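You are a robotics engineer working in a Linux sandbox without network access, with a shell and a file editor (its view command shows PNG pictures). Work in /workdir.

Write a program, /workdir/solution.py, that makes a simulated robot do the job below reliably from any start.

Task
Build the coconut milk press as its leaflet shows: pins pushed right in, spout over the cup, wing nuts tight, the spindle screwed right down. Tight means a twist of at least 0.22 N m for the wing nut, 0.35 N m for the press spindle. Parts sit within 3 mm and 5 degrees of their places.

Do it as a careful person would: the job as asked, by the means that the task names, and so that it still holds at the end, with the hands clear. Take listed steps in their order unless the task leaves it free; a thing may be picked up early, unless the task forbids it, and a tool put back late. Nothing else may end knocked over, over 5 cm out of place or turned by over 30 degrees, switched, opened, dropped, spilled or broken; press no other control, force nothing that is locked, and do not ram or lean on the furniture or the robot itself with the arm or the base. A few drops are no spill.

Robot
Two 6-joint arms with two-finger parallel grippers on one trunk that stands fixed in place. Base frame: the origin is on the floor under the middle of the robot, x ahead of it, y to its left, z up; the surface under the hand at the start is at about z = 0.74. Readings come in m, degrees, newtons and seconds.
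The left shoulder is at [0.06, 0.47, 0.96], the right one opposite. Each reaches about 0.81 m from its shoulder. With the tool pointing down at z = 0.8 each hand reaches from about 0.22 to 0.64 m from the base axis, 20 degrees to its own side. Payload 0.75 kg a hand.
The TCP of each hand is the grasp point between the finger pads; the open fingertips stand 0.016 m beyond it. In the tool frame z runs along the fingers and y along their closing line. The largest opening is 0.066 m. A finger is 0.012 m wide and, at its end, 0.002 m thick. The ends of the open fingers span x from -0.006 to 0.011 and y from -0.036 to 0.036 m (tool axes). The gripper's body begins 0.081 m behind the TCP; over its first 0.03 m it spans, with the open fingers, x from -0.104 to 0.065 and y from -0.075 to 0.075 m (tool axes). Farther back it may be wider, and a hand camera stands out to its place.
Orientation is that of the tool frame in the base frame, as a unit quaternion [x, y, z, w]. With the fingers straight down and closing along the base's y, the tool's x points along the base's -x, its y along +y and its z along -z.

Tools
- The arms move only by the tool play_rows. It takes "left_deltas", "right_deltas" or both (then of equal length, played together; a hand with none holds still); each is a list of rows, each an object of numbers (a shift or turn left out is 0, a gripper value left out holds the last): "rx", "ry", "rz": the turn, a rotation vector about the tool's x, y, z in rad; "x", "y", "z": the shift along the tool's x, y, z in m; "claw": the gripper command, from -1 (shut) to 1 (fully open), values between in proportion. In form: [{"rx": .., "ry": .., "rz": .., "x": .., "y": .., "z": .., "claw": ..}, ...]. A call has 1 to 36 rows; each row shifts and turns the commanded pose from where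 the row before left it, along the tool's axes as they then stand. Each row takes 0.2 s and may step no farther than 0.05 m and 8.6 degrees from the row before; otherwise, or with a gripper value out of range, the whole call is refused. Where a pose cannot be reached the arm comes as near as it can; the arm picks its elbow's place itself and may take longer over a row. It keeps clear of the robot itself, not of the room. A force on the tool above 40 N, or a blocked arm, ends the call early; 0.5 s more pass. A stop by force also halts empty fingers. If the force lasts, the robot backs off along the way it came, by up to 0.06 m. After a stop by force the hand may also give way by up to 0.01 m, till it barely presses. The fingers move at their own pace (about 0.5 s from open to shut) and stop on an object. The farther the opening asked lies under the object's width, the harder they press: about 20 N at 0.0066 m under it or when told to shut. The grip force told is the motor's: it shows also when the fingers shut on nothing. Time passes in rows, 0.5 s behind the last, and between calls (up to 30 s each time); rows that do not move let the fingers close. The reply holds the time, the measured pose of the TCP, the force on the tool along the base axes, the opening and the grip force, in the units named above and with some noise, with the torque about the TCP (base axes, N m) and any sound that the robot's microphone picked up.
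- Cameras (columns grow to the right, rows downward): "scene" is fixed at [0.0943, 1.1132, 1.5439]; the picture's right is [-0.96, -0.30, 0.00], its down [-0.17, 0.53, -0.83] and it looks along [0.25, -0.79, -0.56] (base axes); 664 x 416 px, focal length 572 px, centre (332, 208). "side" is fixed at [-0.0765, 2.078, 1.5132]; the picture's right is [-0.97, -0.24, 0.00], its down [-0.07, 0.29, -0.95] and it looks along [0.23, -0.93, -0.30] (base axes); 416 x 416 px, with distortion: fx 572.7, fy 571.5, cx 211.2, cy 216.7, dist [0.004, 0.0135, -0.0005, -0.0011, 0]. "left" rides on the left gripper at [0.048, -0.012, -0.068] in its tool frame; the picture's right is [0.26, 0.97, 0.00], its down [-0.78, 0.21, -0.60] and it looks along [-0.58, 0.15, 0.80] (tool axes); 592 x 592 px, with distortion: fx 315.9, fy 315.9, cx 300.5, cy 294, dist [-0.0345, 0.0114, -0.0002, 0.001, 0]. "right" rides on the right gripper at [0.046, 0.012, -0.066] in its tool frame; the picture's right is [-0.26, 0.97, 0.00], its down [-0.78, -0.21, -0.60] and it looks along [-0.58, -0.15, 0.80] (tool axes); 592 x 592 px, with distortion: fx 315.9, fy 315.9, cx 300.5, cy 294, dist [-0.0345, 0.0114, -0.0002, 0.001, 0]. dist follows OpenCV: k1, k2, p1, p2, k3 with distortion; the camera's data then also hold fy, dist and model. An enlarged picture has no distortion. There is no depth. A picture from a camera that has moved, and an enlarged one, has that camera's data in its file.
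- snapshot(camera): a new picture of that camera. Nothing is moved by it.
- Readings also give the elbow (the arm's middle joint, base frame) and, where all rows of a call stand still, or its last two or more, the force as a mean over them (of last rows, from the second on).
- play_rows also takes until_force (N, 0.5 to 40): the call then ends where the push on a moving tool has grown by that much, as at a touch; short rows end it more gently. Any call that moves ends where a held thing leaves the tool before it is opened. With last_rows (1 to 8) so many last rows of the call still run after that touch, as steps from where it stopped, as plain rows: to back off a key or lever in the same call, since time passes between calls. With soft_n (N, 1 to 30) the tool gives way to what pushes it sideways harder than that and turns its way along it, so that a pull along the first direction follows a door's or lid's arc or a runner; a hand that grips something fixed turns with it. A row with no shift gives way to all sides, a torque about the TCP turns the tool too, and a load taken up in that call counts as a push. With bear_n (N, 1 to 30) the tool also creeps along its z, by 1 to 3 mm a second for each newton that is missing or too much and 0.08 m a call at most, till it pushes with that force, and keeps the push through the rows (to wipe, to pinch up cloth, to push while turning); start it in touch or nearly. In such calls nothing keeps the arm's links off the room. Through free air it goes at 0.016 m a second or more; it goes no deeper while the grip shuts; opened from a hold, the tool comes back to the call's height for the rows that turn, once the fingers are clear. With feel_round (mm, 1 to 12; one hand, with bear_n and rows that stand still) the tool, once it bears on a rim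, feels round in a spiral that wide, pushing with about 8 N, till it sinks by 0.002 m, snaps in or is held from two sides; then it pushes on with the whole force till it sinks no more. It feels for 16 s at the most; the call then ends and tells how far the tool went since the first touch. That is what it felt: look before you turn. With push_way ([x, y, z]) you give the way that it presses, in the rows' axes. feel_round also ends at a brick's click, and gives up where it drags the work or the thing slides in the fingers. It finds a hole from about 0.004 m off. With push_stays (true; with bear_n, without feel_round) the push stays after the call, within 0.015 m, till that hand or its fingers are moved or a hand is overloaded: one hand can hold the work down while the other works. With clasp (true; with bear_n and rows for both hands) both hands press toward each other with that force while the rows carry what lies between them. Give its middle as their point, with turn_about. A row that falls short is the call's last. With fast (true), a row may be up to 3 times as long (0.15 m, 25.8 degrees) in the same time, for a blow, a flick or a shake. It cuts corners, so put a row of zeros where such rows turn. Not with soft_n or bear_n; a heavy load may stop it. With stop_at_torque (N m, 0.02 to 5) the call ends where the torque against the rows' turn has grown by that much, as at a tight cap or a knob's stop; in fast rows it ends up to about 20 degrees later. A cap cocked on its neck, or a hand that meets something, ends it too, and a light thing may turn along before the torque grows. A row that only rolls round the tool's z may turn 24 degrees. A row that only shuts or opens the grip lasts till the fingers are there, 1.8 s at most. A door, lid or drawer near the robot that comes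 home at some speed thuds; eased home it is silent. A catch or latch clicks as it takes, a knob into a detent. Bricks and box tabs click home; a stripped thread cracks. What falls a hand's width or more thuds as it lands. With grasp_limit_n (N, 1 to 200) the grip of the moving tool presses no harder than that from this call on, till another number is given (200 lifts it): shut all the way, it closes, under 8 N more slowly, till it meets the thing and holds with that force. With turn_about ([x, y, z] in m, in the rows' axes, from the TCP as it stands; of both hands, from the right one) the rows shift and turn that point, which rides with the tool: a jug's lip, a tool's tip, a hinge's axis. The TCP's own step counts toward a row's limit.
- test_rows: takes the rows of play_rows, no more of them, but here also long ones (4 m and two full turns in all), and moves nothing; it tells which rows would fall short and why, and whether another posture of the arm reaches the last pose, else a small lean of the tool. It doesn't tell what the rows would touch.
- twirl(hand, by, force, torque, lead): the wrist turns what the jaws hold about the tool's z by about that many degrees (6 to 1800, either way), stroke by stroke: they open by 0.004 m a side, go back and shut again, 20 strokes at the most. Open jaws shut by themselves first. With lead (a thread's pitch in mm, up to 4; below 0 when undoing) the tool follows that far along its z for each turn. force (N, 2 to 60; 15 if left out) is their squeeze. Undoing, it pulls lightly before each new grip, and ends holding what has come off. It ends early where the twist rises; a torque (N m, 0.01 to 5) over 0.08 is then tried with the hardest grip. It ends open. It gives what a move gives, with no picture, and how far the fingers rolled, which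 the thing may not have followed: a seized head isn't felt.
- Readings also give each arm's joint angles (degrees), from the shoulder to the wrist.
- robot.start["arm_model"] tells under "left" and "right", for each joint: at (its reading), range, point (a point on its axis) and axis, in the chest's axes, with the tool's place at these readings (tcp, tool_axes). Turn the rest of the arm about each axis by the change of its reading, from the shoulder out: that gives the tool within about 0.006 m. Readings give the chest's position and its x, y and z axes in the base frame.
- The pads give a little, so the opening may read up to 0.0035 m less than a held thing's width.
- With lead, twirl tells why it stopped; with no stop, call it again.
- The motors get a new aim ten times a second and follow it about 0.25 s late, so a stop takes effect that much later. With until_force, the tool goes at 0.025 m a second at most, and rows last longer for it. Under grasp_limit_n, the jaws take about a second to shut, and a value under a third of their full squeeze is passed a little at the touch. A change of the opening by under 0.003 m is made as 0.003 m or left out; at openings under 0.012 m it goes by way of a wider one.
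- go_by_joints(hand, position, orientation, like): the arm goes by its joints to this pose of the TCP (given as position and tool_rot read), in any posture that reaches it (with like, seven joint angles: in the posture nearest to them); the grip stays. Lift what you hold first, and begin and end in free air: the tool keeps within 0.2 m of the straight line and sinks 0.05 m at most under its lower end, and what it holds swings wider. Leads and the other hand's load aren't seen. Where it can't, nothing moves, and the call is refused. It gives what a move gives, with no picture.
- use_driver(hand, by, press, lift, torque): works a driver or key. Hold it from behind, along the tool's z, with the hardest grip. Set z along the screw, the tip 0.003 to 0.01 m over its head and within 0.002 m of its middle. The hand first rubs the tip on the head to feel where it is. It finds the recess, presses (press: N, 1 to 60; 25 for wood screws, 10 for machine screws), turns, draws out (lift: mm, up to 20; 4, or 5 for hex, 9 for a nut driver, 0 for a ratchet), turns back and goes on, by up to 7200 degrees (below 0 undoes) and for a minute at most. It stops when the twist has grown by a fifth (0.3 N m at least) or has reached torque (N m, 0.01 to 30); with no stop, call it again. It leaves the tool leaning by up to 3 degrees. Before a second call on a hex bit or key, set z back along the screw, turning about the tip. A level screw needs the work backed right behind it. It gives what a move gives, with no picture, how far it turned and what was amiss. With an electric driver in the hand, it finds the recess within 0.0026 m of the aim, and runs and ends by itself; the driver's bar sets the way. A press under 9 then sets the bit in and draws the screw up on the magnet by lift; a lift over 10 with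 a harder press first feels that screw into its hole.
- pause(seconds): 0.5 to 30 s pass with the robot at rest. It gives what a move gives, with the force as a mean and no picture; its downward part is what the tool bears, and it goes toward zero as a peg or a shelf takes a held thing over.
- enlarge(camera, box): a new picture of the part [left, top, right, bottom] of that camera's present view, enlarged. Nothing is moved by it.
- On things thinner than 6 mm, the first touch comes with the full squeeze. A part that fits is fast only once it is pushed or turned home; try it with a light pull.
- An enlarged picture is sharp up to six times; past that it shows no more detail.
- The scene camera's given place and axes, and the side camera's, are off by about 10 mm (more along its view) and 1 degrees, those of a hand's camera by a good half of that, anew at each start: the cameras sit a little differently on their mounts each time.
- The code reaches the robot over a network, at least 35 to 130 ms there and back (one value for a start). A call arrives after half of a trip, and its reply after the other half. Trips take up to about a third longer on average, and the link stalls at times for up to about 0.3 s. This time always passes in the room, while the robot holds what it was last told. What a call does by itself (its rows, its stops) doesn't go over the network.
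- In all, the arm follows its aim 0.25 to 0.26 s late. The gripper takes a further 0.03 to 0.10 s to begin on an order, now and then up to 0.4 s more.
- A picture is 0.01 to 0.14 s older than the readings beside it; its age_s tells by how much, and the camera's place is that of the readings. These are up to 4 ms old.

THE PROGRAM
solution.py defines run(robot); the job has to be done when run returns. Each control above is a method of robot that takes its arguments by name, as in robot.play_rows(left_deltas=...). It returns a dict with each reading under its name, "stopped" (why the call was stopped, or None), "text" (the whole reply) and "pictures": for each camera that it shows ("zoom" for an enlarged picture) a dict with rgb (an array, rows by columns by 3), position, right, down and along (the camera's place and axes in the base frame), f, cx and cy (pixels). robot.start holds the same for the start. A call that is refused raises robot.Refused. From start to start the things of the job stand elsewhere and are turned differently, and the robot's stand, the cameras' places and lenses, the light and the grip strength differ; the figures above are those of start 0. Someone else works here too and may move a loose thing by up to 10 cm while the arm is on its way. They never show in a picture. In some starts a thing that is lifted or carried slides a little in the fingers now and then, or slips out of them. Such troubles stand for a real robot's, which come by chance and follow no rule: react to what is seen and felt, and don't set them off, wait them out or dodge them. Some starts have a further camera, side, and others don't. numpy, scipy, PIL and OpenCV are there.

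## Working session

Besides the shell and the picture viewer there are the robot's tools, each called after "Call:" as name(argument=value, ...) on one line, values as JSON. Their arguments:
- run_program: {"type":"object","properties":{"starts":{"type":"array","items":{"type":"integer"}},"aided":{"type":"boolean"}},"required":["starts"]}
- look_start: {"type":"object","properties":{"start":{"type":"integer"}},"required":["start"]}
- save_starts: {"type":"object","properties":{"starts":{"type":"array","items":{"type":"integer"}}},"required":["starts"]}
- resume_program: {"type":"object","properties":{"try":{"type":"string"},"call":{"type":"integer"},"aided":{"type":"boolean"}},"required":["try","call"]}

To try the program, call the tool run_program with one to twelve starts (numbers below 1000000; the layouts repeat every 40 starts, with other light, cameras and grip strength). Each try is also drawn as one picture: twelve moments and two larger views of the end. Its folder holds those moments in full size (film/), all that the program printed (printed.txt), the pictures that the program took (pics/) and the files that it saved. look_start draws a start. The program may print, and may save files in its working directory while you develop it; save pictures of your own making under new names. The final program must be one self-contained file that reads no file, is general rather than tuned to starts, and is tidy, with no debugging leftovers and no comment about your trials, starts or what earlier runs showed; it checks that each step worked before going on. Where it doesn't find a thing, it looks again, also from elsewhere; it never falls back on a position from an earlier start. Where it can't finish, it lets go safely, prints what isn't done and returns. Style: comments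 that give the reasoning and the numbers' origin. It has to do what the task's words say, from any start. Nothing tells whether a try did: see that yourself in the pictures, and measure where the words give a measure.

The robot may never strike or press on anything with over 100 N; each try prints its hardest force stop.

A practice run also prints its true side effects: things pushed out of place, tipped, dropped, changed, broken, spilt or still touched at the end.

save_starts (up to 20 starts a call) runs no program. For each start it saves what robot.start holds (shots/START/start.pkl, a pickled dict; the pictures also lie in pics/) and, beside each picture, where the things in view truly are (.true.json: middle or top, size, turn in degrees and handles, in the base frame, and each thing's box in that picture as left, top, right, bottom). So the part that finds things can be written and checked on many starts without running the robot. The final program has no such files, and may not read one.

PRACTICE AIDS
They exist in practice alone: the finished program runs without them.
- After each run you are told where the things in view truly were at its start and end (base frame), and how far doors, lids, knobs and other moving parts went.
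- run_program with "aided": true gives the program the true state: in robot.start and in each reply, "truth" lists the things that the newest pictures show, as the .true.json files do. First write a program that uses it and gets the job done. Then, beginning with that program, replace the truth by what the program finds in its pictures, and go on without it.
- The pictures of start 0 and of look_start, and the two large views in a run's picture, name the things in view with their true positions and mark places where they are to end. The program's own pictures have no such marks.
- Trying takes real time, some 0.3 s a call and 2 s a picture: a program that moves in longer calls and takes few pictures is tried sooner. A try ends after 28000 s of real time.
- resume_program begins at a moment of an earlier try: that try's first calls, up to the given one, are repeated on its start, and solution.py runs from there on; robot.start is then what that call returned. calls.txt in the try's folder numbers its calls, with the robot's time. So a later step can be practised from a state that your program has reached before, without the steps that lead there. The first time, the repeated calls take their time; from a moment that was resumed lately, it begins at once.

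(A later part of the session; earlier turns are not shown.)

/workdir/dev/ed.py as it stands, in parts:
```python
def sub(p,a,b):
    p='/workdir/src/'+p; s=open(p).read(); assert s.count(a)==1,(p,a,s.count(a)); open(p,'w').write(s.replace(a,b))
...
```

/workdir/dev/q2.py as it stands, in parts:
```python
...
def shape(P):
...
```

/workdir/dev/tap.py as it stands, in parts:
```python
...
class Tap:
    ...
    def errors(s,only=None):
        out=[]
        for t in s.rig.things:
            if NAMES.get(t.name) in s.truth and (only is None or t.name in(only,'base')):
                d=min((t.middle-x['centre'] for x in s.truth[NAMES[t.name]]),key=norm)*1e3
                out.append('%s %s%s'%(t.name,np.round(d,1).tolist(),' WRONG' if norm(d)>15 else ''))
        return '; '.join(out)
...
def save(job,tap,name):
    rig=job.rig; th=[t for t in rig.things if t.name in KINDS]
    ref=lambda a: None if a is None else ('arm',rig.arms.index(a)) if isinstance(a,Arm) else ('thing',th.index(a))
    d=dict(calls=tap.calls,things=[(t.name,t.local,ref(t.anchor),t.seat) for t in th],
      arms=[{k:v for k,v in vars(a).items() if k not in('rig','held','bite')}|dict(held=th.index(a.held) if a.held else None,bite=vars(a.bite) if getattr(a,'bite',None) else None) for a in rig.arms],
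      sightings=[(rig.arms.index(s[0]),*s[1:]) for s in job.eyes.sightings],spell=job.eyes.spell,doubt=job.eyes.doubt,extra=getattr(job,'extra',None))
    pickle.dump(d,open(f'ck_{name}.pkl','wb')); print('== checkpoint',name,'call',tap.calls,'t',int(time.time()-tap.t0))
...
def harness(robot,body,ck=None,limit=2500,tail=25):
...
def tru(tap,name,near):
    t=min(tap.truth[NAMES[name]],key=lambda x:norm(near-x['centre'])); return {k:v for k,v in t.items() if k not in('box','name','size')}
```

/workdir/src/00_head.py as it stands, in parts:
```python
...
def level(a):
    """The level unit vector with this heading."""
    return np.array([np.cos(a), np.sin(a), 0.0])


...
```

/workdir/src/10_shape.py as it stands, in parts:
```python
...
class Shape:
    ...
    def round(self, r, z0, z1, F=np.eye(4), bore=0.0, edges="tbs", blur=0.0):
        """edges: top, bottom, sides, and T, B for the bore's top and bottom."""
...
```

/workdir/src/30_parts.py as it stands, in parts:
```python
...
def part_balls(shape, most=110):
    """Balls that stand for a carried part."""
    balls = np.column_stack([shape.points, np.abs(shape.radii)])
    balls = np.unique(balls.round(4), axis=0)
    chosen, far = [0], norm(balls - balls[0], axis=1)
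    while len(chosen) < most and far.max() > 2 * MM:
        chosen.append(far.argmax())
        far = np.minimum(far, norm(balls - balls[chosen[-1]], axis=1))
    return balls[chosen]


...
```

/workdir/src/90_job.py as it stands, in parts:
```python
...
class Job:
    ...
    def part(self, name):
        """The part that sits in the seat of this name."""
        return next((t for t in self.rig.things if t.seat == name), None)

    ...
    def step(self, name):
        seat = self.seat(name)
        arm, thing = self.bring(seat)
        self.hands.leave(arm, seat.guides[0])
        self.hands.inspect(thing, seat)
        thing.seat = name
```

```bash
cd /workdir; cat src/75_hands.py src/80_tow.py src/90_job.py
```

```text
# ---------------------------------------------------------------- taking, fitting and leaving parts

class Hands:
    def __init__(self, rig, eyes, finder):
        self.rig, self.eyes, self.finder = rig, eyes, finder

    def reach(self, arm, T, back):
        """Bring the tool to the pose T by way of a point so far behind it."""
        self.rig.travel(arm, arm.posture(moved(T, back)))
        arm.line(T)

    def close_on(self, plan, thing):
        """Put the fingers round a part, after a last look at it, and shut them."""
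        arm, bite, kind = plan.arm, plan.bite, thing.kind
        thing.T = plan.start
        if arm.width < WIDEST - 3 * MM:
            arm.grip(WIDEST)
        self.rig.travel(arm, arm.posture(thing.T @ bite.G @ shift(z=-HOVER)))
        view = self.eyes.look(arm, thing.middle, thing.shape.size + 0.02)
        if thing.anchor is None and kind is not BASE:
            fit = self.finder.pin_down(view, kind, thing.T, self.eyes.blinds(thing), 4, tries=80)
        else:
            fit = locate(view, thing.shape, [Fit(thing.T, spread(3, 1.5))], self.eyes.blinds(thing), tries=80)
        self.eyes.drawn.append((view, thing.shape, inv(view.C) @ fit.T))
        off = change(thing.T, fit.T, bite.centre)
        print('   v%d hover %.2f' % (view.n, fit.merit), off / np.repeat([MM, DEG], 3))
        if fit.merit < LIKELY - 0.05:
            raise Trouble(f"the {thing.name} isn't where it was seen")
        thing.T = fit.T
        if norm(off[:3]) > 0.012 or norm(off[3:]) > 15 * DEG:
            raise Trouble(f"the {thing.name} lies otherwise than it seemed")
        G = thing.T @ bite.G
        if bite.opening * MM < WIDEST - 3 * MM:
            arm.grip(bite.opening * MM)
        arm.line(G @ shift(z=-0.022))
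        print('   settle', arm.settle(G @ shift(z=-0.022), within=1.2 * MM, slack=G[:3, 2], tries=4) / MM)
        arm.line(G, step=0.008)
        print('   settle', arm.settle(G, within=1.2 * MM, tries=2) / MM, change(arm.T, G) / np.repeat([MM, DEG], 3))
        if norm(change(arm.T, G)[:3]) > 5 * MM:
            raise Trouble(f"the fingers don't get round the {thing.name}")
        arm.grip(0, grasp_limit_n=kind.squeeze)
        print('   width %.1f of %.1f' % (arm.width / MM, bite.width), change(arm.T, G) / np.repeat([MM, DEG], 3))
        if not -5 < arm.width / MM - bite.width < 3.5:
            raise Trouble(f"the fingers shut to {arm.width / MM:.0f} mm on the {thing.name}")

    def take(self, plan, thing, out):
        """Pick a part up, and see how it sits in the hand."""
        arm = plan.arm
        self.close_on(plan, thing)
        # The fingers have drawn the part to their middle.
        centre = carry(inv(arm.T) @ thing.T, plan.bite.centre)
        thing.anchor, thing.local, thing.seat = arm, shift(y=-centre[1]) @ inv(arm.T) @ thing.T, None
        arm.held, arm.bite = thing, plan.bite
        arm.line(moved(arm.T, out), step=0.01)
        self.check_hold(arm)

    def grip_doubt(self, arm, size=1.0):
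        """A held part shifts along the pads, and above all swings about the closing line."""
        pivot = lever(arm.held.middle - carry(arm.held.T, arm.bite.centre))
        return pivot @ turned(spread(np.array([1.5, 0.7, 1.5]) * size, np.array([2, 4, 2]) * size), arm.T) @ pivot.T

    def check_hold(self, arm):
        thing = arm.held
        for size in (1, 3):
            before = thing.local
            gauge = Gauge(self.eyes, arm, thing.middle, {thing: self.grip_doubt(arm, size)})
            gauge.take(self.eyes.look(arm, thing.middle, thing.shape.size + 0.005))
            if gauge.scores[thing] > LIKELY:
                return
            thing.local = before
        gauge = Gauge(self.eyes, arm, thing.middle, {thing: self.grip_doubt(arm, 2)})
        gauge.take(self.eyes.watch([self.rig.other(arm)], thing.middle, thing.shape.size + 0.015, 0.3, 30, [thing]))
        if gauge.scores[thing] < LIKELY:
            raise Trouble(f"the {thing.name} doesn't show in the hand")

    def leave(self, arm, anchor=None):
        """Let go of a part where it is, and draw the hand back."""
        thing = arm.held
        arm.relax()
        thing.attach(anchor)
        arm.held = None
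        arm.grip(arm.bite.opening * MM)
        arm.line(arm.T @ shift(z=-HOVER), step=0.012)

    def put_down(self, arm, T):
        """Set the held part down at the pose T. The last 3 mm make sure that it stands."""
        tool = T @ inv(arm.held.local)
        self.reach(arm, moved(tool, 0.008 * Z), 0.022 * Z)
        arm.settle(moved(tool, 0.008 * Z), within=1.5 * MM, tries=3)
        arm.line(moved(tool, -0.003 * Z), step=0.003)
        self.leave(arm)

    def doubts(self, seat):
        """How far the base and a seat's guides may be from where they are thought to be."""
        doubts = {self.finder.base: spread(2.5, 0.5)}
        for guide in sorted(seat.guides, key=lambda t: t.middle[2]):
            doubts.setdefault(guide, spread(0.7, 0.6))
        return doubts

    def line_up(self, arm, seat, variant, gap):
        """Hold the part so far before its seat's mouth, and measure the two against each other."""
        thing = arm.held
        way = seat.place()[:3, :3] @ seat.way
        point = carry(thing.T, seat.tip) + 0.5 * gap * way
        gauge = Gauge(self.eyes, arm, point, {**self.doubts(seat), thing: self.grip_doubt(arm)})
        gauge.take(self.eyes.look(arm, (point + thing.middle) / 2, max(seat.radius, 0.7 * thing.shape.size)))
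        doubt = gauge.narrow(thing, seat.guides[0], way, seat.radius, 0.35 * MM, [self.rig.other(arm)])
        print('   lined up, doubt %.2f' % (doubt / MM), change(thing.T, moved(seat.place() @ variant, -way * (seat.depth + gap)), seat.tip) / np.repeat([MM, DEG], 3))
        if doubt > 1.2 * MM:
            raise Trouble(f"the {thing.name} and its place don't show together")

    @contextlib.contextmanager
    def base_held_down(self, worker, end):
        """A pin takes about as much force as slides the base. So while one arm works its way to the
        pose 'end', the other presses on the plate with 20 N, which about doubles its friction."""
        rig, base, arm = self.rig, self.finder.base, self.rig.other(worker)
        spots = carry(base.T, np.array([(x, y, PLATE) for x, y in itertools.product((50, -110), (-85, -55, 55, 85))]) * MM)
        leans = [-Z] + [level(a) * np.sin(lean) - Z * np.cos(lean) for lean in (20 * DEG, 35 * DEG) for a in np.arange(12) * np.pi / 6]
        T = np.array([frame(z, level(a), p) for p in spots for z in leans for a in np.arange(8) * np.pi / 4]) @ shift(-PAD_X * MM, 0, -TIP * MM)
        q = arm.posture(moved(T, 0.02 * Z))
        cost = strain(q) + 0.1 * np.nan_to_num(np.abs(q - arm.q)).sum(1) + T[:, 2, 2]
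        busy = worker.balls(np.array([worker.q, worker.posture(end)])).reshape(-1, 4)
        busy = busy[busy[:, 3] > 5 * MM]
        for i in np.argsort(cost)[:np.isfinite(cost).sum()]:
            balls = arm.balls(q[i], 0)
            if ((cdist(balls[:, :3], busy[:, :3]) - busy[:, 3]).min(1) - balls[:, 3]).min() > 0.035 and rig.room(balls) > 0.012 and rig.room(
                    arm.balls(arm.posture(moved(T[i], 0.008 * Z)), 0)) > 0.004 and rig.route(arm, q[i]) is not None:
                break
        else:
            print('   no brace')
            yield
            return
        print('   brace', carry(inv(base.T), T[i, :3, 3]) / MM, T[i, :3, 2])
        tip = np.array([PAD_X, 0, TIP]) * MM
        arm.grip(0, grasp_limit_n=200)
        rig.travel(arm, q[i], make_way=False)
        try:
            arm.line(moved(T[i], -2 * MM * Z), step=4 * MM)
            arm.press([arm.T] * 5, [-Z * force for force in (4, 8, 12, 16, 20)], tip)
            print('   braced', change(T[i], arm.T, tip) / np.repeat([MM, DEG], 3), arm.force)
            yield
        finally:
            worker.relax()
            arm.relax()
            arm.line(moved(arm.T, 0.025 * Z))

    def insert(self, arm, seat, variant):
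        """Push the held part into its seat. Gives how far it stays short."""
        thing, goal = arm.held, seat.place() @ variant
        way, tip = goal[:3, :3] @ seat.way, carry(thing.local, seat.tip)
        across = frame(way, goal[:3, 1])[:3, :2].T

        def tool(short, aside=np.zeros(2)):
            return moved(goal, aside @ across - short * way) @ inv(thing.local)

        def miss():
            m = change(thing.T, goal, seat.tip)
            print('      F %.0f miss along %.1f' % (force, m[:3] @ way / MM), across @ m[:3] / MM, m[3:] / DEG, arm.force)
            return m[:3] @ way, across @ m[:3]

        force, firm, aside, stalls = 0.0, 0.0, np.zeros(2), 0
        arm.line(tool(seat.depth + 2.5 * MM), about=tip)
        arm.settle(tool(seat.depth + 2.5 * MM), tip, slack=way)
        short = miss()[0]
        arm.line(tool(max(seat.depth - 7 * MM, -2 * MM)), step=2.5 * MM)
        for _ in range(40):
            before, (short, off) = short, miss()
            inside, moving = short < max(seat.depth - 4.5 * MM, 1.5 * MM), before - short > 0.8 * MM
            if stalls == 2 or short < 1.2 * MM and (force >= firm or not firm):
                break
            if inside and moving and not force and short > 2 * MM:
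                arm.line(tool(-2 * MM), step=4 * MM)
                continue
            if short > 2.5 * MM and seat.kind is PIN:  # at the end it gets a little more than it slid with
                firm = min(force + 2.5, seat.force)
            if not moving or not force or short < 1.2 * MM:
                stalls += force == seat.force
                force = min(force + 1 + seat.force / 12, seat.force)
            # On the rim it is steered back to the middle; a wriggle helps it over chamfers and friction.
            aside = aside * 0.5 if inside else np.clip(aside + 0.6 * off, -2.5 * MM, 2.5 * MM)
            circle = [] if moving or short < 1.2 * MM else [(1 + stalls) * MM * level(a)[:2] for a in np.arange(6) * np.pi / 3]
            poses = [tool(short - 2 * MM, aside + step) for step in (*circle, 0, 0)]
            arm.press(poses, [force * way] * len(poses), tip)
        return short

    def fit(self, arm, seat, end):
        """Bring the held part to its seat, where it is to have about the pose 'end', and put it in."""
        thing, gap = arm.held, 0.008
        variant = min(seat.turns, key=lambda S: norm(change(seat.place() @ S, end)[3:]))
        for attempt in range(3):
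            goal = seat.place() @ variant
            back = -goal[:3, :3] @ seat.way
            before = moved(goal, back * (seat.depth + gap)) @ inv(thing.local)
            if attempt:
                arm.line(before, step=0.005)
            else:
                self.reach(arm, before, 0.006 * back)
            self.line_up(arm, seat, variant, gap)
            with self.base_held_down(arm, goal @ inv(thing.local)) if seat.kind is PIN else contextlib.nullcontext():
                if self.insert(arm, seat, variant) < 2 * MM:
                    return
        raise Trouble(f"the {thing.name} doesn't go into its place")

    def inspect(self, thing, seat):
        """How far a part is from its seat: the shift (m) and the turn (rad)."""
        gauge = Gauge(self.eyes, None, thing.middle, {**self.doubts(seat), thing: spread(1.5, 1.5)})
        doubt = gauge.narrow(thing, seat.guides[0], 0 * Z, max(seat.radius, thing.shape.size + 0.01), 0.6 * MM, self.rig.arms)
        off = min((change(seat.place() @ S, thing.T, thing.shape.middle) for S in seat.turns), key=lambda m: norm(m[3:]))
        if len(seat.turns) > 2:  # it may be turned any way about its own axis
            off[3:] = cross(seat.place()[:3, 2], thing.T[:3, 2])
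        print('   inspect', thing.name, 'score %.2f doubt %.2f' % (gauge.scores[thing], doubt / MM), off / np.repeat([MM, DEG], 3))
        if gauge.scores[thing] < LIKELY:
            return np.inf, np.inf
        return norm(off[:3]), norm(off[3:])


# ---------------------------------------------------------------- bringing the base within reach

GYRATION = 0.11    # how the base's friction is spread about its middle: measured by pulling at a socket
EASY_REACH = 0.52  # level distance from a shoulder up to which the hand turns freely over the press


class Tower:
    """The nuts and the spindle have to be turned from above, which the arms can do only near the
    robot. So the empty base is first slid nearer, between the boards."""

    def __init__(self, rig, hands, planner):
        self.rig, self.hands, self.planner = rig, hands, planner
        self.base = hands.finder.base
        corners = rectangle(-130, 66, -102, 102) * MM
        self.rim = np.array([[*(a + (b - a) * t), 0.004] for a, b in zip(corners, np.roll(corners, -1, 0)) for t in np.arange(16) / 16])

    def awkwardness(self, T):
        screws = carry(T, np.array([[0, y, 0] for y in (-POST_Y, 0, POST_Y)]) * MM)
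        far = np.min([norm((screws - arm.shoulder)[:, :2], axis=1) for arm in self.rig.arms], 0)
        return ((np.maximum(far - EASY_REACH, 0) / 0.025) ** 2).sum() + (heading(T[:3, 0]) / (40 * DEG)) ** 4

    def course(self, handle, way):
        """The base's poses while one of its points is drawn along a straight way."""
        poses = [self.base.T]
        n = int(norm(way) / 0.015) + 1
        for _ in range(n):
            at = carry(poses[-1], handle)
            arm = (at - carry(poses[-1], -0.025 * X)) * [1, 1, 0]
            poses.append(nudged(poses[-1], np.r_[way, cross(arm, way) / (GYRATION ** 2 + arm @ arm)] / n, at))
        return np.array(poses)

    def in_the_way(self, poses):
        """The things that the base would come near."""
        points = placed(poses[1:], np.column_stack([self.rim, np.zeros(len(self.rim))]))[..., :3].reshape(-1, 3)
        now = carry(self.base.T, self.rim)
        near = []
        for thing in self.rig.standing([self.base]):
            if norm(thing.middle - self.base.middle) < thing.shape.size + 0.35:
                before, after = (thing.shape.gap(carry(inv(thing.T), np.vstack([p, p + 0.008 * Z]))).min() for p in (now, points))
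                if after < min(0.008, before - 0.001):
                    near.append(thing)
        return near

    def choose(self):
        """The best pull as (cost, bite, way, poses, parts to clear away first), or None."""
        rig, base = self.rig, self.base
        boards = [carry(t.T, t.shape.corners)[:, 0].min() for t in rig.things if t.kind in (FRAME_BOARD, BASKET_BOARD)]
        # The table reaches at least as far as the boards do, and the pins need room in front.
        nearest = max(min(boards, default=0.37) + 0.05, 0.375)
        spot = Spot(rig, base, base.T[None], 0 * Z)
        handles = {}
        for arm, usable in self.planner.usable(spot).items():
            for cost, bite in usable:
                handles.setdefault(tuple(bite.centre), (cost, arm, bite))
        options = []
        for (cost, arm, bite), dx, dy in itertools.product(handles.values(), np.arange(-0.21, 0.01, 0.015), np.arange(-0.105, 0.11, 0.015)):
            poses = self.course(bite.centre, way := np.array([dx, dy, 0]))
            if poses[-1][0, 3] > nearest:
                options.append((self.awkwardness(poses[-1]) + 0.3 * cost + 3 * norm(way), arm, bite, poses))
        best = (self.awkwardness(base.T) - 0.4, None, None, None, [])
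        for cost, arm, bite, poses in sorted(options, key=lambda o: o[0])[:600]:
            if cost >= best[0]:
                break
            near = self.in_the_way(poses)
            if all(t.kind in PARTS for t in near) and cost + len(near) < best[0] and np.isfinite(strain(arm.posture(poses @ bite.G))).all():
                best = (cost + len(near), arm, bite, poses, near)
        return best[1:]

    def pull(self, arm, bite, poses):
        hands, base = self.hands, self.base
        hands.close_on(Plan(0, arm, bite, base.T), base)
        end = poses[-1] @ inv(base.T) @ arm.T
        # The soft arm trails by some 50 mm under the friction, so the command has to lead by as much.
        # Led 10 mm upward too, it takes about a quarter of the base's weight off the table.
        lead = 0.01 * Z
        with contextlib.suppress(Trouble):  # if the robot calls the arm blocked, this pull is over
            arm.line(moved(arm.T, lead))
            arm.line(moved(end, lead), step=0.008)
            for _ in range(6):
                behind = (end - arm.T)[:3, 3] * [1, 1, 0]
                print('   behind', behind / MM, arm.force, arm.T[2, 3] - end[2, 3])
                step = behind * min(0.8, 0.025 / norm(behind))
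                if norm(behind) < 6 * MM or norm(arm.force) > 30 or norm(lead + behind) > 0.075:
                    break
                arm.trace([moved(end, lead + step * t) for t in (0.2, 0.4, 0.6, 0.8, 1)])
                lead += step
        arm.relax()
        base.T = moved(poses[-1], (arm.T - end)[:3, 3] * [1, 1, 0])
        arm.grip(bite.opening * MM)
        arm.line(arm.T @ shift(z=-HOVER), step=0.012)


# ---------------------------------------------------------------- the job

class Job:
    def __init__(self, robot):
        self.rig = Rig(robot)
        self.eyes = Eyes(self.rig)
        self.finder = Finder(self.rig, self.eyes)
        self.planner = Planner(self.rig)
        self.hands = Hands(self.rig, self.eyes, self.finder)

    def part(self, name):
        """The part that sits in the seat of this name."""
        return next((t for t in self.rig.things if t.seat == name), None)

    def seat(self, name):
        """The leaflet's places, each told from the parts that are there before it."""
        base, side = self.finder.base, 1 if name.startswith("left") else -1
        post = self.part(name.split()[0] + " post")

        def on(thing, x, y, z, turned_by=np.eye(4)):
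            return lambda: thing.T @ shift(x * MM, y * MM, z * MM) @ turned_by

        if name == "cup":
            return Seat(name, CUP, on(base, CUP_X, 0, PLATE), [base], 4)
        if name.endswith("post"):
            return Seat(name, POST, on(base, 0, side * POST_Y, PLATE), [base], SOCKET_TOP - PLATE)
        if name.endswith("pin"):
            return Seat(name, PIN, on(base, -SOCKET_X, side * POST_Y, PIN_Z, ALONG_X), [base], 31.2, 24, (0, 0, 31.2), Z, 0.04, force=18)
        if name == "pan":
            return Seat(name, PAN, on(base, 0, 0, RECESS_Z), [base], 8.7, radius=0.09)
        if name == "basket":
            return Seat(name, BASKET, on(self.part("pan"), 0, 0, PAN_FLOOR), [self.part("pan")], 6.5, radius=0.07)
        if name == "plunger":
            return Seat(name, PLUNGER, on(self.part("basket"), 0, 0, 0), [self.part("basket")], 65, radius=0.06)
        if name == "crosshead":
            posts = [self.part("left post"), self.part("right post")]

            def across():
                left, right = (carry(p.T, (SHOULDER_Z + 20) * MM * Z) for p in posts)
                return frame(base.T[:3, 2], left - right, (left + right) / 2) @ shift(z=-20 * MM)

            return Seat(name, CROSSHEAD, across, posts, 28, radius=0.105)
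        if name.endswith("nut"):
            return Seat(name, NUT, on(post, 0, 0, 163), [post, self.part("crosshead")], 3, 24, radius=0.035, twist=60 * DEG)
        return Seat(name, SPINDLE, on(self.part("crosshead"), 0, 0, 22), [self.part("crosshead")], 4, 24, twist=60 * DEG)

    def shift_part(self, plan, thing, source):
        self.hands.take(plan, thing, source.out)
        self.hands.put_down(plan.arm, plan.end)
        self.rig.things.remove(thing)
        fit = self.finder.close_up(thing.kind, thing.T)
        print('   put down %.2f' % fit.merit, change(thing.T, fit.T) / np.repeat([MM, DEG], 3))
        thing.T = fit.T
        self.rig.things.append(thing)

    def tow(self):
        tower = Tower(self.rig, self.hands, self.planner)
        for _ in range(5):
            arm, bite, poses, near = tower.choose()
            print('tow', tower.awkwardness(self.finder.base.T), arm and (arm.name, bite.centre, poses[-1][:2, 3], tower.awkwardness(poses[-1]), [t.name for t in near]))
            if not arm:
                return
            if near:
                source = self.planner.source(near[0])
                plan = self.planner.detour(source, keep_off=lambda p: norm(poses[:, :2, 3] - p[:2], axis=1).min() < 0.18 + near[0].shape.size)
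                self.shift_part(plan, near[0], source)
                continue
            tower.pull(arm, bite, poses)
            self.eyes.spell += 1
            self.finder.calibrate(arm, 10)
            self.finder.calibrate(self.rig.other(arm))

    def bring(self, seat):
        """Take a loose part of the right kind to a seat and put it in."""
        planner = self.planner
        for _ in range(3):
            t0 = time.time()
            loose = [t for t in self.finder.found(seat.kind) if not t.seat]
            plan, thing = min(((planner.move(planner.source(t), planner.target(t, seat)), t) for t in loose), key=lambda o: o[0].cost)
            source = planner.source(thing)
            print(seat.name, 'plan %.2f' % plan.cost, plan.arm and (plan.arm.name, plan.bite.centre / MM, round(angle(plan.start[:3, :3] @ plan.bite.G[:3, 2], -Z) / DEG), round(angle(plan.end[:3, :3] @ plan.bite.G[:3, 2], -Z) / DEG)), '%.1fs' % (time.time() - t0))
            if plan.cost > 3:
                detour = planner.detour(source, planner.target(thing, seat))
                print('   detour %.2f' % detour.cost, detour.arm and (detour.arm.name, detour.end[:3, 3], detour.end[2, :3]), '%.1fs' % (time.time() - t0))
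                if detour.cost + 1.5 < plan.cost:
                    self.shift_part(detour, thing, source)
                    continue
            if not plan.arm:
                raise Trouble(f"no hold takes the {thing.name} to its place")
            self.hands.take(plan, thing, source.out)
            self.hands.fit(plan.arm, seat, plan.end)
            return plan.arm, thing
        raise Trouble("x")

    def step(self, name):
        seat = self.seat(name)
        arm, thing = self.bring(seat)
        self.hands.leave(arm, seat.guides[0])
        self.hands.inspect(thing, seat)
        thing.seat = name
```

```bash
cd /workdir; cat dev/tap.py dev/load.py dev/ed.py dev/mock.py solution.py
```

```text
# development helpers: loads the sources, draws overlays, saves views
import load, pickle, os
load.sources(globals())
def overlay(view,items,scale=1):
    im=np.ascontiguousarray(view.rgb[...,::-1]).copy()
    if scale!=1: im=cv2.resize(im,None,fx=scale,fy=scale,interpolation=cv2.INTER_CUBIC)
    cols=[(0,255,0),(255,0,255),(255,255,0),(0,255,255),(255,0,0),(0,128,255)]
    for k,(shape,T) in enumerate(items):
        for u,v in (Trace(view,shape,T,(),1500).uv+.5)*scale-.5: cv2.circle(im,(int(u*8+4),int(v*8+4)),5,cols[k%6],-1,cv2.LINE_AA,3)
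    return im
def pack(v): return dict(png=cv2.imencode('.png',v.rgb)[1],f=v.f,cx=v.centre[0]+.5,cy=v.centre[1]+.5,C=v.C,blinds=[(('F',[w for w in range(67) if fingers_shape(w) is s][0]) if s not in (BODY,LINK) else ('B' if s is BODY else 'L',0),T,m) for s,T,m in v.blinds])
def unpack(d):
    v=View(dict(d,rgb=cv2.imdecode(d['png'],1)),d['C']); v.blinds=[(fingers_shape(k[1]) if k[0]=='F' else BODY if k[0]=='B' else LINK,T,m) for k,T,m in d['blinds']]; return v
NAMES={'base':'press base','cup':'white milk cup','pan':'drip pan','basket':'press basket','plunger':'press plunger','post':'press post','pin':'locking pin','crosshead':'press crosshead','wing nut':'wing nut','spindle':'press spindle','frame board':'press frame board','basket board':'press basket board','leaflet':'press leaflet'}
class Tap:
    """wraps rig/eyes: counts calls, keeps truth and views"""
    def __init__(s,rig,eyes):
        s.rig,s.eyes,s.truth,s.views,s.calls,s.t0=rig,eyes,{},[],0,time.time(); s.last={}; s.data=[]
        s.note(rig.robot.start); call,look=rig.call,eyes.look
        def tcall(m,**a):
            s.calls+=1; r=call(m,**a); s.note(r); s.last=r; s.data.append((s.calls,m,[(x.aim.copy(),x.q.copy(),x.force,x.moment) for x in rig.arms])); return r
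        def tlook(*a,**k):
            v=look(*a,**k); v.n=len(s.views); s.views.append(pack(v)); return v
        rig.call,eyes.look=tcall,tlook
    def note(s,r):
        by={}
        for t in r.get('truth',[]) or []: by.setdefault(t['name'],[]).append(t)
        for n,ts in by.items():
            old=[o for o in s.truth.get(n,[]) if all(norm(np.subtract(o['centre'],t['centre']))>.01 for t in ts)]
            s.truth[n]=(ts+old)[:2 if n in('press post','locking pin','wing nut') else 1]
    def errors(s,only=None):
        out=[]
        for t in s.rig.things:
            if NAMES.get(t.name) in s.truth and (only is None or t.name in(only,'base')):
                d=min((t.middle-x['centre'] for x in s.truth[NAMES[t.name]]),key=norm)*1e3
                out.append('%s %s%s'%(t.name,np.round(d,1).tolist(),' WRONG' if norm(d)>15 else ''))
        return '; '.join(out)
KINDS={k.name:k for k in (BASE,*FIXTURES,*PARTS)}
def save(job,tap,name):
    rig=job.rig; th=[t for t in rig.things if t.name in KINDS]
    ref=lambda a: None if a is None else ('arm',rig.arms.index(a)) if isinstance(a,Arm) else ('thing',th.index(a))
    d=dict(calls=tap.calls,things=[(t.name,t.local,ref(t.anchor),t.seat) for t in th],
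      arms=[{k:v for k,v in vars(a).items() if k not in('rig','held','bite')}|dict(held=th.index(a.held) if a.held else None,bite=vars(a.bite) if getattr(a,'bite',None) else None) for a in rig.arms],
      sightings=[(rig.arms.index(s[0]),*s[1:]) for s in job.eyes.sightings],spell=job.eyes.spell,doubt=job.eyes.doubt,extra=getattr(job,'extra',None))
    pickle.dump(d,open(f'ck_{name}.pkl','wb')); print('== checkpoint',name,'call',tap.calls,'t',int(time.time()-tap.t0))
def restore(robot,path):
    d=pickle.load(open(path,'rb')); start=robot.start
    fake=dict(pictures={h:a['lens'] for h,a in zip(HANDS,d['arms'])})
    for h in HANDS: fake|={h+'_joint angles':[0,20,0,70,0,80,0],h+'_position':np.zeros(3),h+'_contact_force':np.zeros(3),h+'_moment':np.zeros(3),h+'_grip_width':0}
    robot.start=fake; job=Job(robot); robot.start=start; rig=job.rig
    th=[Thing(KINDS[n],T) for n,T,_,_ in d['things']]
    for t,(_,_,r,seat) in zip(th,d['things']): t.anchor=None if r is None else rig.arms[r[1]] if r[0]=='arm' else th[r[1]]; t.seat=seat
    rig.things+=th; job.finder.base=job.finder.found(BASE)[0]
    for a,v in zip(rig.arms,d['arms']):
        vars(a).update(v); a.held=None if v['held'] is None else th[v['held']]; a.bite=Bite(**v['bite']) if v['bite'] else None
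    job.eyes.sightings=[(rig.arms[s[0]],*s[1:]) for s in d['sightings']]; job.eyes.spell=d['spell']; job.eyes.doubt=d['doubt']; job.extra=d.get('extra')
    return job,d['calls']
def dump_drawn(job):
    os.makedirs('ov',exist_ok=True); by={}
    for v,s,T in job.eyes.drawn: by.setdefault(id(v),(v,[]))[1].append((s,v.C@T))
    for v,items in by.values(): cv2.imwrite('ov/%03d.jpg'%v.n,overlay(v,items))
    job.eyes.drawn.clear()
def harness(robot,body,ck=None,limit=2500,tail=25):
    import traceback,sys
    load.watchdog(limit); out=sys.stdout; sys.stdout=open('log.txt','w',buffering=1)
    job,calls=restore(robot,ck) if ck else (Job(robot),0)
    tap=Tap(job.rig,job.eyes); tap.calls=calls
    try: body(job,tap)
    except Exception: traceback.print_exc(file=sys.stdout,limit=-4)
    try: dump_drawn(job); pickle.dump(tap.views,open('views.pkl','wb')); pickle.dump(tap.data,open('data.pkl','wb')); save(job,tap,'end')
    except Exception: traceback.print_exc(file=sys.stdout,limit=-4)
    sys.stdout=out; print(''.join(open('log.txt').readlines()[-tail:]))
def offline(path):
    import mock
    m=mock.Mock(0); job,_=restore(m,path if path[0]=='/' else '/workdir/runs/'+path)
    for a in job.rig.arms: m.q[a.name]=a.q.copy(); m.w[a.name]=a.width
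    return job
def worst(rig,balls,skip=(),arm=None):
    r=[(round(float(rig.room(balls,skip=[o for o in rig.things if o is not t]).min()/MM),1),t.name) for t in rig.standing(skip)]
    if arm: r.append((round(float(rig.room(balls,skip=rig.things,arm=arm).min()/MM),1),'arm'))
    return sorted(r)[:3]
def tru(tap,name,near):
    t=min(tap.truth[NAMES[name]],key=lambda x:norm(near-x['centre'])); return {k:v for k,v in t.items() if k not in('box','name','size')}
# loads the solution's sources into the caller's globals (development only)
import os; os.environ['OMP_NUM_THREADS']=os.environ['OPENBLAS_NUM_THREADS']='1'
import glob, sys
def sources(g,upto='99'):
    for f in sorted(glob.glob('/workdir/src/*.py')):
        if os.path.basename(f)[:2]<=upto: exec(compile(open(f).read(),f,'exec'),g)
    g['np'].set_printoptions(precision=2,suppress=True,linewidth=200)
def watchdog(sec):
    import threading, faulthandler
    def bark():
        print('WATCHDOG after',sec,'s'); faulthandler.dump_traceback(file=sys.stdout); sys.stdout.flush(); os._exit(3)
    t=threading.Timer(sec,bark); t.daemon=True; t.start()
def sub(p,a,b):
    p='/workdir/src/'+p; s=open(p).read(); assert s.count(a)==1,(p,a,s.count(a)); open(p,'w').write(s.replace(a,b))
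def cut(p,a,b,new):
    p='/workdir/src/'+p; s=open(p).read(); i=s.index(a); j=s.index(b,i) if b else len(s); open(p,'w').write(s[:i]+new+s[j:])
# minimal stand-in robot: ideal arms, checks row limits
import load; load.sources(globals(),'40')
import sys; sys.path.append('/workdir'); from tr import start
class Mock:
    class Refused(Exception): pass
    def __init__(s,n):
        s.start=start(n); s.sh={h:np.array([.06,.47*(1 if h=='left' else -1),.96]) for h in HANDS}; s.sg={h:np.array([k,1,1,k,1,k]) for h,k in zip(HANDS,(-1,1))}
        s.q={h:np.array(s.start[h+'_joint angles'])[[0,1,3,4,5,6]]*DEG*s.sg[h] for h in HANDS}; s.w={h:.066 for h in HANDS}; s.t=0; s.calls=0
    def reply(s):
        r=dict(stopped=None,text='',time_s=s.t); s.calls+=1
        for h in HANDS:
            r[h+'_joint angles']=np.insert(s.q[h]*s.sg[h]/DEG,2,0); r[h+'_position']=Chain(s.sh[h],s.q[h]).T[:3,3]; r[h+'_contact_force']=r[h+'_moment']=np.zeros(3); r[h+'_grip_width']=s.w[h]
        return r
    def goto(s,h,T):
        o=joints_for(s.sh[h],T); q=o; assert np.isfinite(q).all(); s.q[h]=q
    def play_rows(s,**k):
        for h in HANDS:
            rows=k.get(h+'_deltas',[]); assert len(rows)<=36
            for r in rows:
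                v=np.array([r.get(x,0) for x in('x','y','z','rx','ry','rz')]); assert norm(v[:3])<=.05 and norm(v[3:])<=(8.6 if v[:5].any() else 24)*DEG
                s.goto(h,Chain(s.sh[h],s.q[h]).T@pose(rot(v[3:]),v[:3])); s.t+=.2
                if 'claw' in r: s.w[h]=.033*(r['claw']+1)
        s.t+=.6; return s.reply()
    def go_by_joints(s,hand,position,orientation,like=None):
        o=np.array(orientation); s.goto(hand,pose(rot(unit(o[:3])*2*np.arctan2(norm(o[:3]),o[3])),position)); return s.reply()
    def enlarge(s,camera,box):
        assert 0<=box[0]<box[2]<=592 and 0<=box[1]<box[3]<=592,box
        r=s.reply(); r['pictures']={'zoom':s.start['pictures'][camera]}; return r
    def pause(s,seconds): s.t+=seconds; return s.reply()
if __name__=='__main__':
    import runpy, os; os.chdir('/tmp'); m=Mock(0); runpy.run_path('/workdir/solution.py')['run'](m); print(m.t,m.calls)
import sys; sys.path.append('/workdir/dev')
from tap import *
def body(job,tap):
    for p in job.finder.found(POST): p.T=job.seat(p.seat).place()
    for n in ('left pin','right pin','pan','basket','plunger','crosshead'):
        job.step(n); t=job.part(n); print(tap.errors(only=t.name),tru(tap,t.name,t.middle)); save(job,tap,n.replace(' ',''))
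def run(robot): harness(robot,body,'/workdir/runs/020_start5/ck_rightpost.pkl',tail=3)
```

```bash
cd /workdir; cat > /tmp/e.py <<'E'
import sys; sys.path.append('/workdir/dev')
from ed import *
sub('30_parts.py','''    balls = np.column_stack([shape.points, np.abs(shape.radii)])
    balls = np.unique(balls.round(4), axis=0)
''','''    balls = np.column_stack([shape.points, np.abs(shape.radii)])
    wide = balls[:, 3] > 12.5 * MM  # one ball would bulge far past the ends of a wide round piece
    rings = [np.array([*p + r * level(a), 0]) for *p, r in balls[wide] for a in np.arange(12) * np.pi / 6]
    balls = np.unique(np.vstack([balls[~wide], *rings]).round(4), axis=0)
''')
E
python /tmp/e.py
cat > solution.py <<'E'
import sys; sys.path.append('/workdir/dev')
from tap import *
def body(job,tap):
    for n in ('pan','basket','plunger','crosshead'):
        job.step(n); t=job.part(n); print(tap.errors(only=t.name),tru(tap,t.name,t.middle)); save(job,tap,n.replace(' ',''))
def run(robot): harness(robot,body,'/workdir/runs/024_start5/ck_rightpin.pkl',tail=3)
E
cd dev; python -c "
from tap import *
for k in PARTS: print(k.name,len(k.balls),k.balls[:,3].max(),len(k.bites))"
```

```text
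pan 110 0.0 166
crosshead 110 0.0 40
post 110 0.0039 196
basket 110 0.0 12
plunger 110 0.011 42
cup 110 0.0 72
spindle 110 0.012 104
pin 83 0.003 72
wing nut 110 0.0086 144
```

Call:
resume_program(try="024_start5", call=293, aided=true)

```text
start 5: the program ran to its end; ended at 747 s after 166 calls; force stops 0; side effects: none; picture: runs/025_start5/film.png
truly, at the start (base frame, m): press base middle [0.492, -0.052, 0.768], turned -96.0 degrees; white milk cup middle [0.542, 0.278, 0.767], turned -159.0 degrees; drip pan middle [0.404, 0.172, 0.763], turned -83.0 degrees; press basket middle [0.462, 0.386, 0.777], turned 94.0 degrees; press plunger middle [0.627, 0.154, 0.784], turned 14.0 degrees; press post middle [0.58, -0.283, 0.831], turned -105.0 degrees; locking pin middle [0.349, -0.2, 0.755], turned -22.0 degrees; press post middle [0.564, -0.341, 0.831], turned -105.0 degrees; locking pin middle [0.376, -0.291, 0.755], turned -105.0 degrees; press crosshead middle [0.471, -0.342, 0.761], turned -105.0 degrees; wing nut middle [0.316, -0.391, 0.756], turned 179.0 degrees; wing nut middle [0.389, -0.425, 0.756], turned -7.0 degrees; press spindle middle [0.599, -0.484, 0.754], turned -156.0 degrees; press frame board middle [0.461, -0.339, 0.765], turned -105.0 degrees; press basket board middle [0.456, 0.229, 0.744], turned -83.0 degrees
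truly, at the end (base frame, m): press base middle [0.35, -0.027, 0.768], turned -100.0 degrees; white milk cup middle [0.29, -0.018, 0.771], turned 175.0 degrees; drip pan middle [0.368, -0.03, 0.803], turned -100.0 degrees; press basket middle [0.381, -0.033, 0.832], turned -111.0 degrees; press plunger middle [0.38, -0.033, 0.837], turned 33.0 degrees; press post middle [0.368, -0.111, 0.835], turned -100.0 degrees; locking pin middle [0.357, -0.109, 0.768], turned -100.0 degrees; press post middle [0.395, 0.046, 0.835], turned -100.0 degrees; locking pin middle [0.384, 0.048, 0.768], turned -100.0 degrees; press crosshead middle [0.381, -0.033, 0.903], turned 80.0 degrees; wing nut middle [0.316, -0.391, 0.756], turned 179.0 degrees; wing nut middle [0.389, -0.425, 0.756], turned -7.0 degrees; press spindle middle [0.599, -0.484, 0.754], turned -156.0 degrees; press basket board middle [0.456, 0.229, 0.744], turned -83.0 degrees
base [-4.1, -1.2, -0.3]; crosshead [-3.5, -1.6, -0.9] {'centre': [0.381, -0.033, 0.903], 'yaw': 80.0, 'tilt': 0, 'foot_top_z': [0.89, 0.916]}
== checkpoint crosshead call 459 t 388
== checkpoint end call 459 t 388
```

```bash
cd /workdir; grep -v 'settle\|^     doubt\|^      v' runs/025_start5/log.txt
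```

```text
pan plan 0.13 ('left', array([-29.25,  50.66,  24.  ]), 20, 20) 0.0s
   v0 hover 0.79 [ 0.47 -0.19 -0.96  0.03 -0.33 -0.01]
   width 3.2 of 3.0 [ 0.41 -0.41  0.64 -0.07  0.01  0.33]
   lined up, doubt 0.23 [-1.85 -1.61  5.01 -0.91 -0.3  -0.31]
      F 0 miss along 11.9 [-0.18  0.03] [-0.02  0.04 -0.05] [-0.1  0.5 -3. ]
      F 0 miss along 5.7 [-0.25  1.42] [0.1  0.28 0.53] [ 1.  -1.5  0.9]
      F 2 miss along 3.9 [-1.18 -0.47] [-0.18  0.08  0.41] [-0.5  0.8  0.2]
      F 2 miss along 2.6 [-1.12 -0.5 ] [-0.19  0.03  0.42] [-2.2  5.  -0.2]
      F 2 miss along 2.0 [-1.24 -0.55] [-0.21  0.    0.44] [-2.9  5.7 -0.3]
      F 3 miss along -0.6 [-1.32 -0.59] [-0.42 -0.24  0.44] [ 4.7 -8.6 -2.2]
   inspect pan score 0.77 doubt 0.23 [-0.32  0.25 -0.18 -0.02  0.01 -0.58]
base [-4.1, 0.2, -0.4]; pan [-3.7, 0.2, -1.6] {'centre': [0.368, -0.03, 0.803], 'yaw': -100.0, 'tilt': 0, 'foot_top_z': [0.788, 0.818]}
== checkpoint pan call 329 t 97
basket plan 0.00 ('left', array([ 0. , 41.5, 54. ]), 17, 20) 0.0s
   v7 hover 0.75 [ 2.47  0.05 -2.13  0.25 -0.11  0.02]
   width 2.5 of 2.0 [ 0.35 -0.64  1.01 -0.22 -0.03  0.13]
   lined up, doubt 0.18 [-0.71 -1.68  3.53 -0.58 -0.26  0.65]
      F 0 miss along 8.1 [ 0.85 -0.2 ] [-0.19 -0.17 -0.03] [-1.5  0.9 -3.7]
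      F 0 miss along 0.9 [-0.55  0.11] [-0.23  0.17  0.62] [ 1.2 -1.   1. ]
   inspect basket score 0.82 doubt 0.18 [-0.16  0.17 -0.02  0.09 -0.03 -0.  ]
base [-3.6, 0.1, 0.4]; basket [-3.7, 0.1, 0.5] {'centre': [0.381, -0.032, 0.832], 'yaw': -111.0, 'tilt': 0, 'foot_top_z': [0.8, 0.865]}
== checkpoint basket call 363 t 166
plunger plan 0.76 ('left', array([ 0.,  0., 60.]), 32, 40) 0.1s
   v13 hover 0.79 [-0.96  0.8   0.57  0.05 -0.14 -0.  ]
   width 20.5 of 22.0 [ 0.25  1.25  0.08  0.11 -0.13 -0.08]
   lined up, doubt 0.30 [ 1.38  2.48 -1.41 -0.04  0.24  0.42]
      F 0 miss along 66.4 [0.24 0.14] [ 0.21  0.   -0.53] [-2.2  4.7 -1. ]
      F 0 miss along 59.3 [-0.66 -1.12] [ 0.29  0.16 -0.2 ] [ 0.3 -1.7  1.4]
      F 0 miss along 1.6 [-1.16 -1.66] [ 0.4   0.12 -0.08] [-1.5  1.4  3.7]
      F 2 miss along 1.5 [-1.44 -1.89] [ 0.48  0.17 -0.03] [ 0.  -1.8  4.4]
      F 3 miss along 1.3 [-0.66 -0.86] [ 0.31 -0.01 -0.45] [-2.8  6.6  4.8]
      F 4 miss along 1.3 [-0.41 -0.53] [ 0.17  0.17 -0.17] [-0.2 -0.8  7. ]
      F 6 miss along 1.3 [-0.12 -0.95] [ 0.26  0.03 -0.3 ] [-3.7  7.2  7.9]
      F 6 miss along 1.1 [-0.14 -1.86] [ 0.35  0.09 -0.09] [-3.1  6.7  8.5]
   inspect plunger score 0.76 doubt 0.20 [-0.9  -0.31  0.34  0.29  0.13  0.  ]
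base [-4.3, 0.2, 0.5]; plunger [-4.2, 0.2, 0.2] {'centre': [0.38, -0.033, 0.837], 'yaw': 33.0, 'tilt': 0, 'foot_top_z': [0.8, 0.874]}
== checkpoint plunger call 396 t 237
crosshead plan 0.39 ('right', array([0., 0., 9.]), 10, 10) 0.0s
   v19 hover 0.90 [ 2.23 -0.85  0.44 -0.38 -0.74 -0.39]
   width 33.5 of 34.0 [-0.18  0.86  1.29  0.09  0.08  0.04]
   lined up, doubt 0.38 [-0.97  1.67  4.17  0.77 -0.22  1.85]
      F 0 miss along 30.1 [ 0.66 -0.6 ] [ 0.06 -0.21 -0.19] [ 0.8  1.3 -4.8]
      F 0 miss along 28.3 [-0.93  0.25] [-0.41  0.24  0.16] [1.1 2.4 6.9]
      F 2 miss along 28.2 [-0.19 -0.66] [-0.19  0.    0.42] [-1.6 -2.4  1.4]
      F 3 miss along 28.2 [-0.08 -0.86] [ 0.01 -0.13  0.29] [ 1.   3.4 -1.3]
      F 4 miss along 23.8 [ 0.69 -1.84] [ 0.46 -0.37  0.42] [ 4.9  6.5 -0.3]
      F 4 miss along 19.9 [-0.04 -0.29] [ 0.44 -0.33  0.34] [-4.6 -8.2 -0.5]
      F 4 miss along 19.4 [ 0.57 -1.16] [ 0.11 -0.15  0.25] [4.7 7.8 3.1]
      F 6 miss along 19.0 [-0.45 -1.2 ] [ 0.03 -0.13  0.37] [2.7 3.9 2.6]
      F 6 miss along 18.3 [-2.08 -2.56] [ 0.45 -0.19  0.44] [4.8 7.1 3.9]
      F 6 miss along 17.7 [-2.51 -3.94] [ 0.46 -0.3   0.61] [1.7 0.8 0.9]
   lined up, doubt 0.45 [-0.23 -0.34  0.08 -7.3   0.7   0.36]
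      F 0 miss along 31.0 [ 0.62 -0.2 ] [ 0.08 -0.04  0.08] [ 0.3  1.7 -3.7]
      F 0 miss along 22.2 [0.47 0.14] [0.03 0.1  0.16] [-1.2 -0.6 -1.7]
      F 0 miss along 1.3 [0.06 0.46] [-0.02  0.26  0.18] [0.4 3.  4. ]
      F 2 miss along 1.2 [-0.21  0.73] [-0.1   0.32  0.29] [-0.3 -1.4  2.8]
      F 3 miss along 1.2 [0.27 0.66] [-0.14  0.12  0.35] [ 6.4 10.3  1.4]
      F 4 miss along 1.2 [0.34 0.02] [-0.13  0.23  0.33] [4.2 7.1 1. ]
      F 6 miss along 1.2 [ 0.61 -0.01] [-0.19  0.01  0.42] [0.6 1.7 0.3]
      F 6 miss along 1.2 [ 0.13 -0.43] [0.07 0.05 0.58] [6.  7.6 3.2]
   inspect crosshead score 0.81 doubt 0.51 [ 0.04 -0.74 -0.23  0.04 -0.32 -0.26]
base [-4.1, -1.2, -0.3]; crosshead [-3.5, -1.6, -0.9] {'centre': [0.381, -0.033, 0.903], 'yaw': 80.0, 'tilt': 0, 'foot_top_z': [0.89, 0.916]}
== checkpoint crosshead call 459 t 388
== checkpoint end call 459 t 388
```

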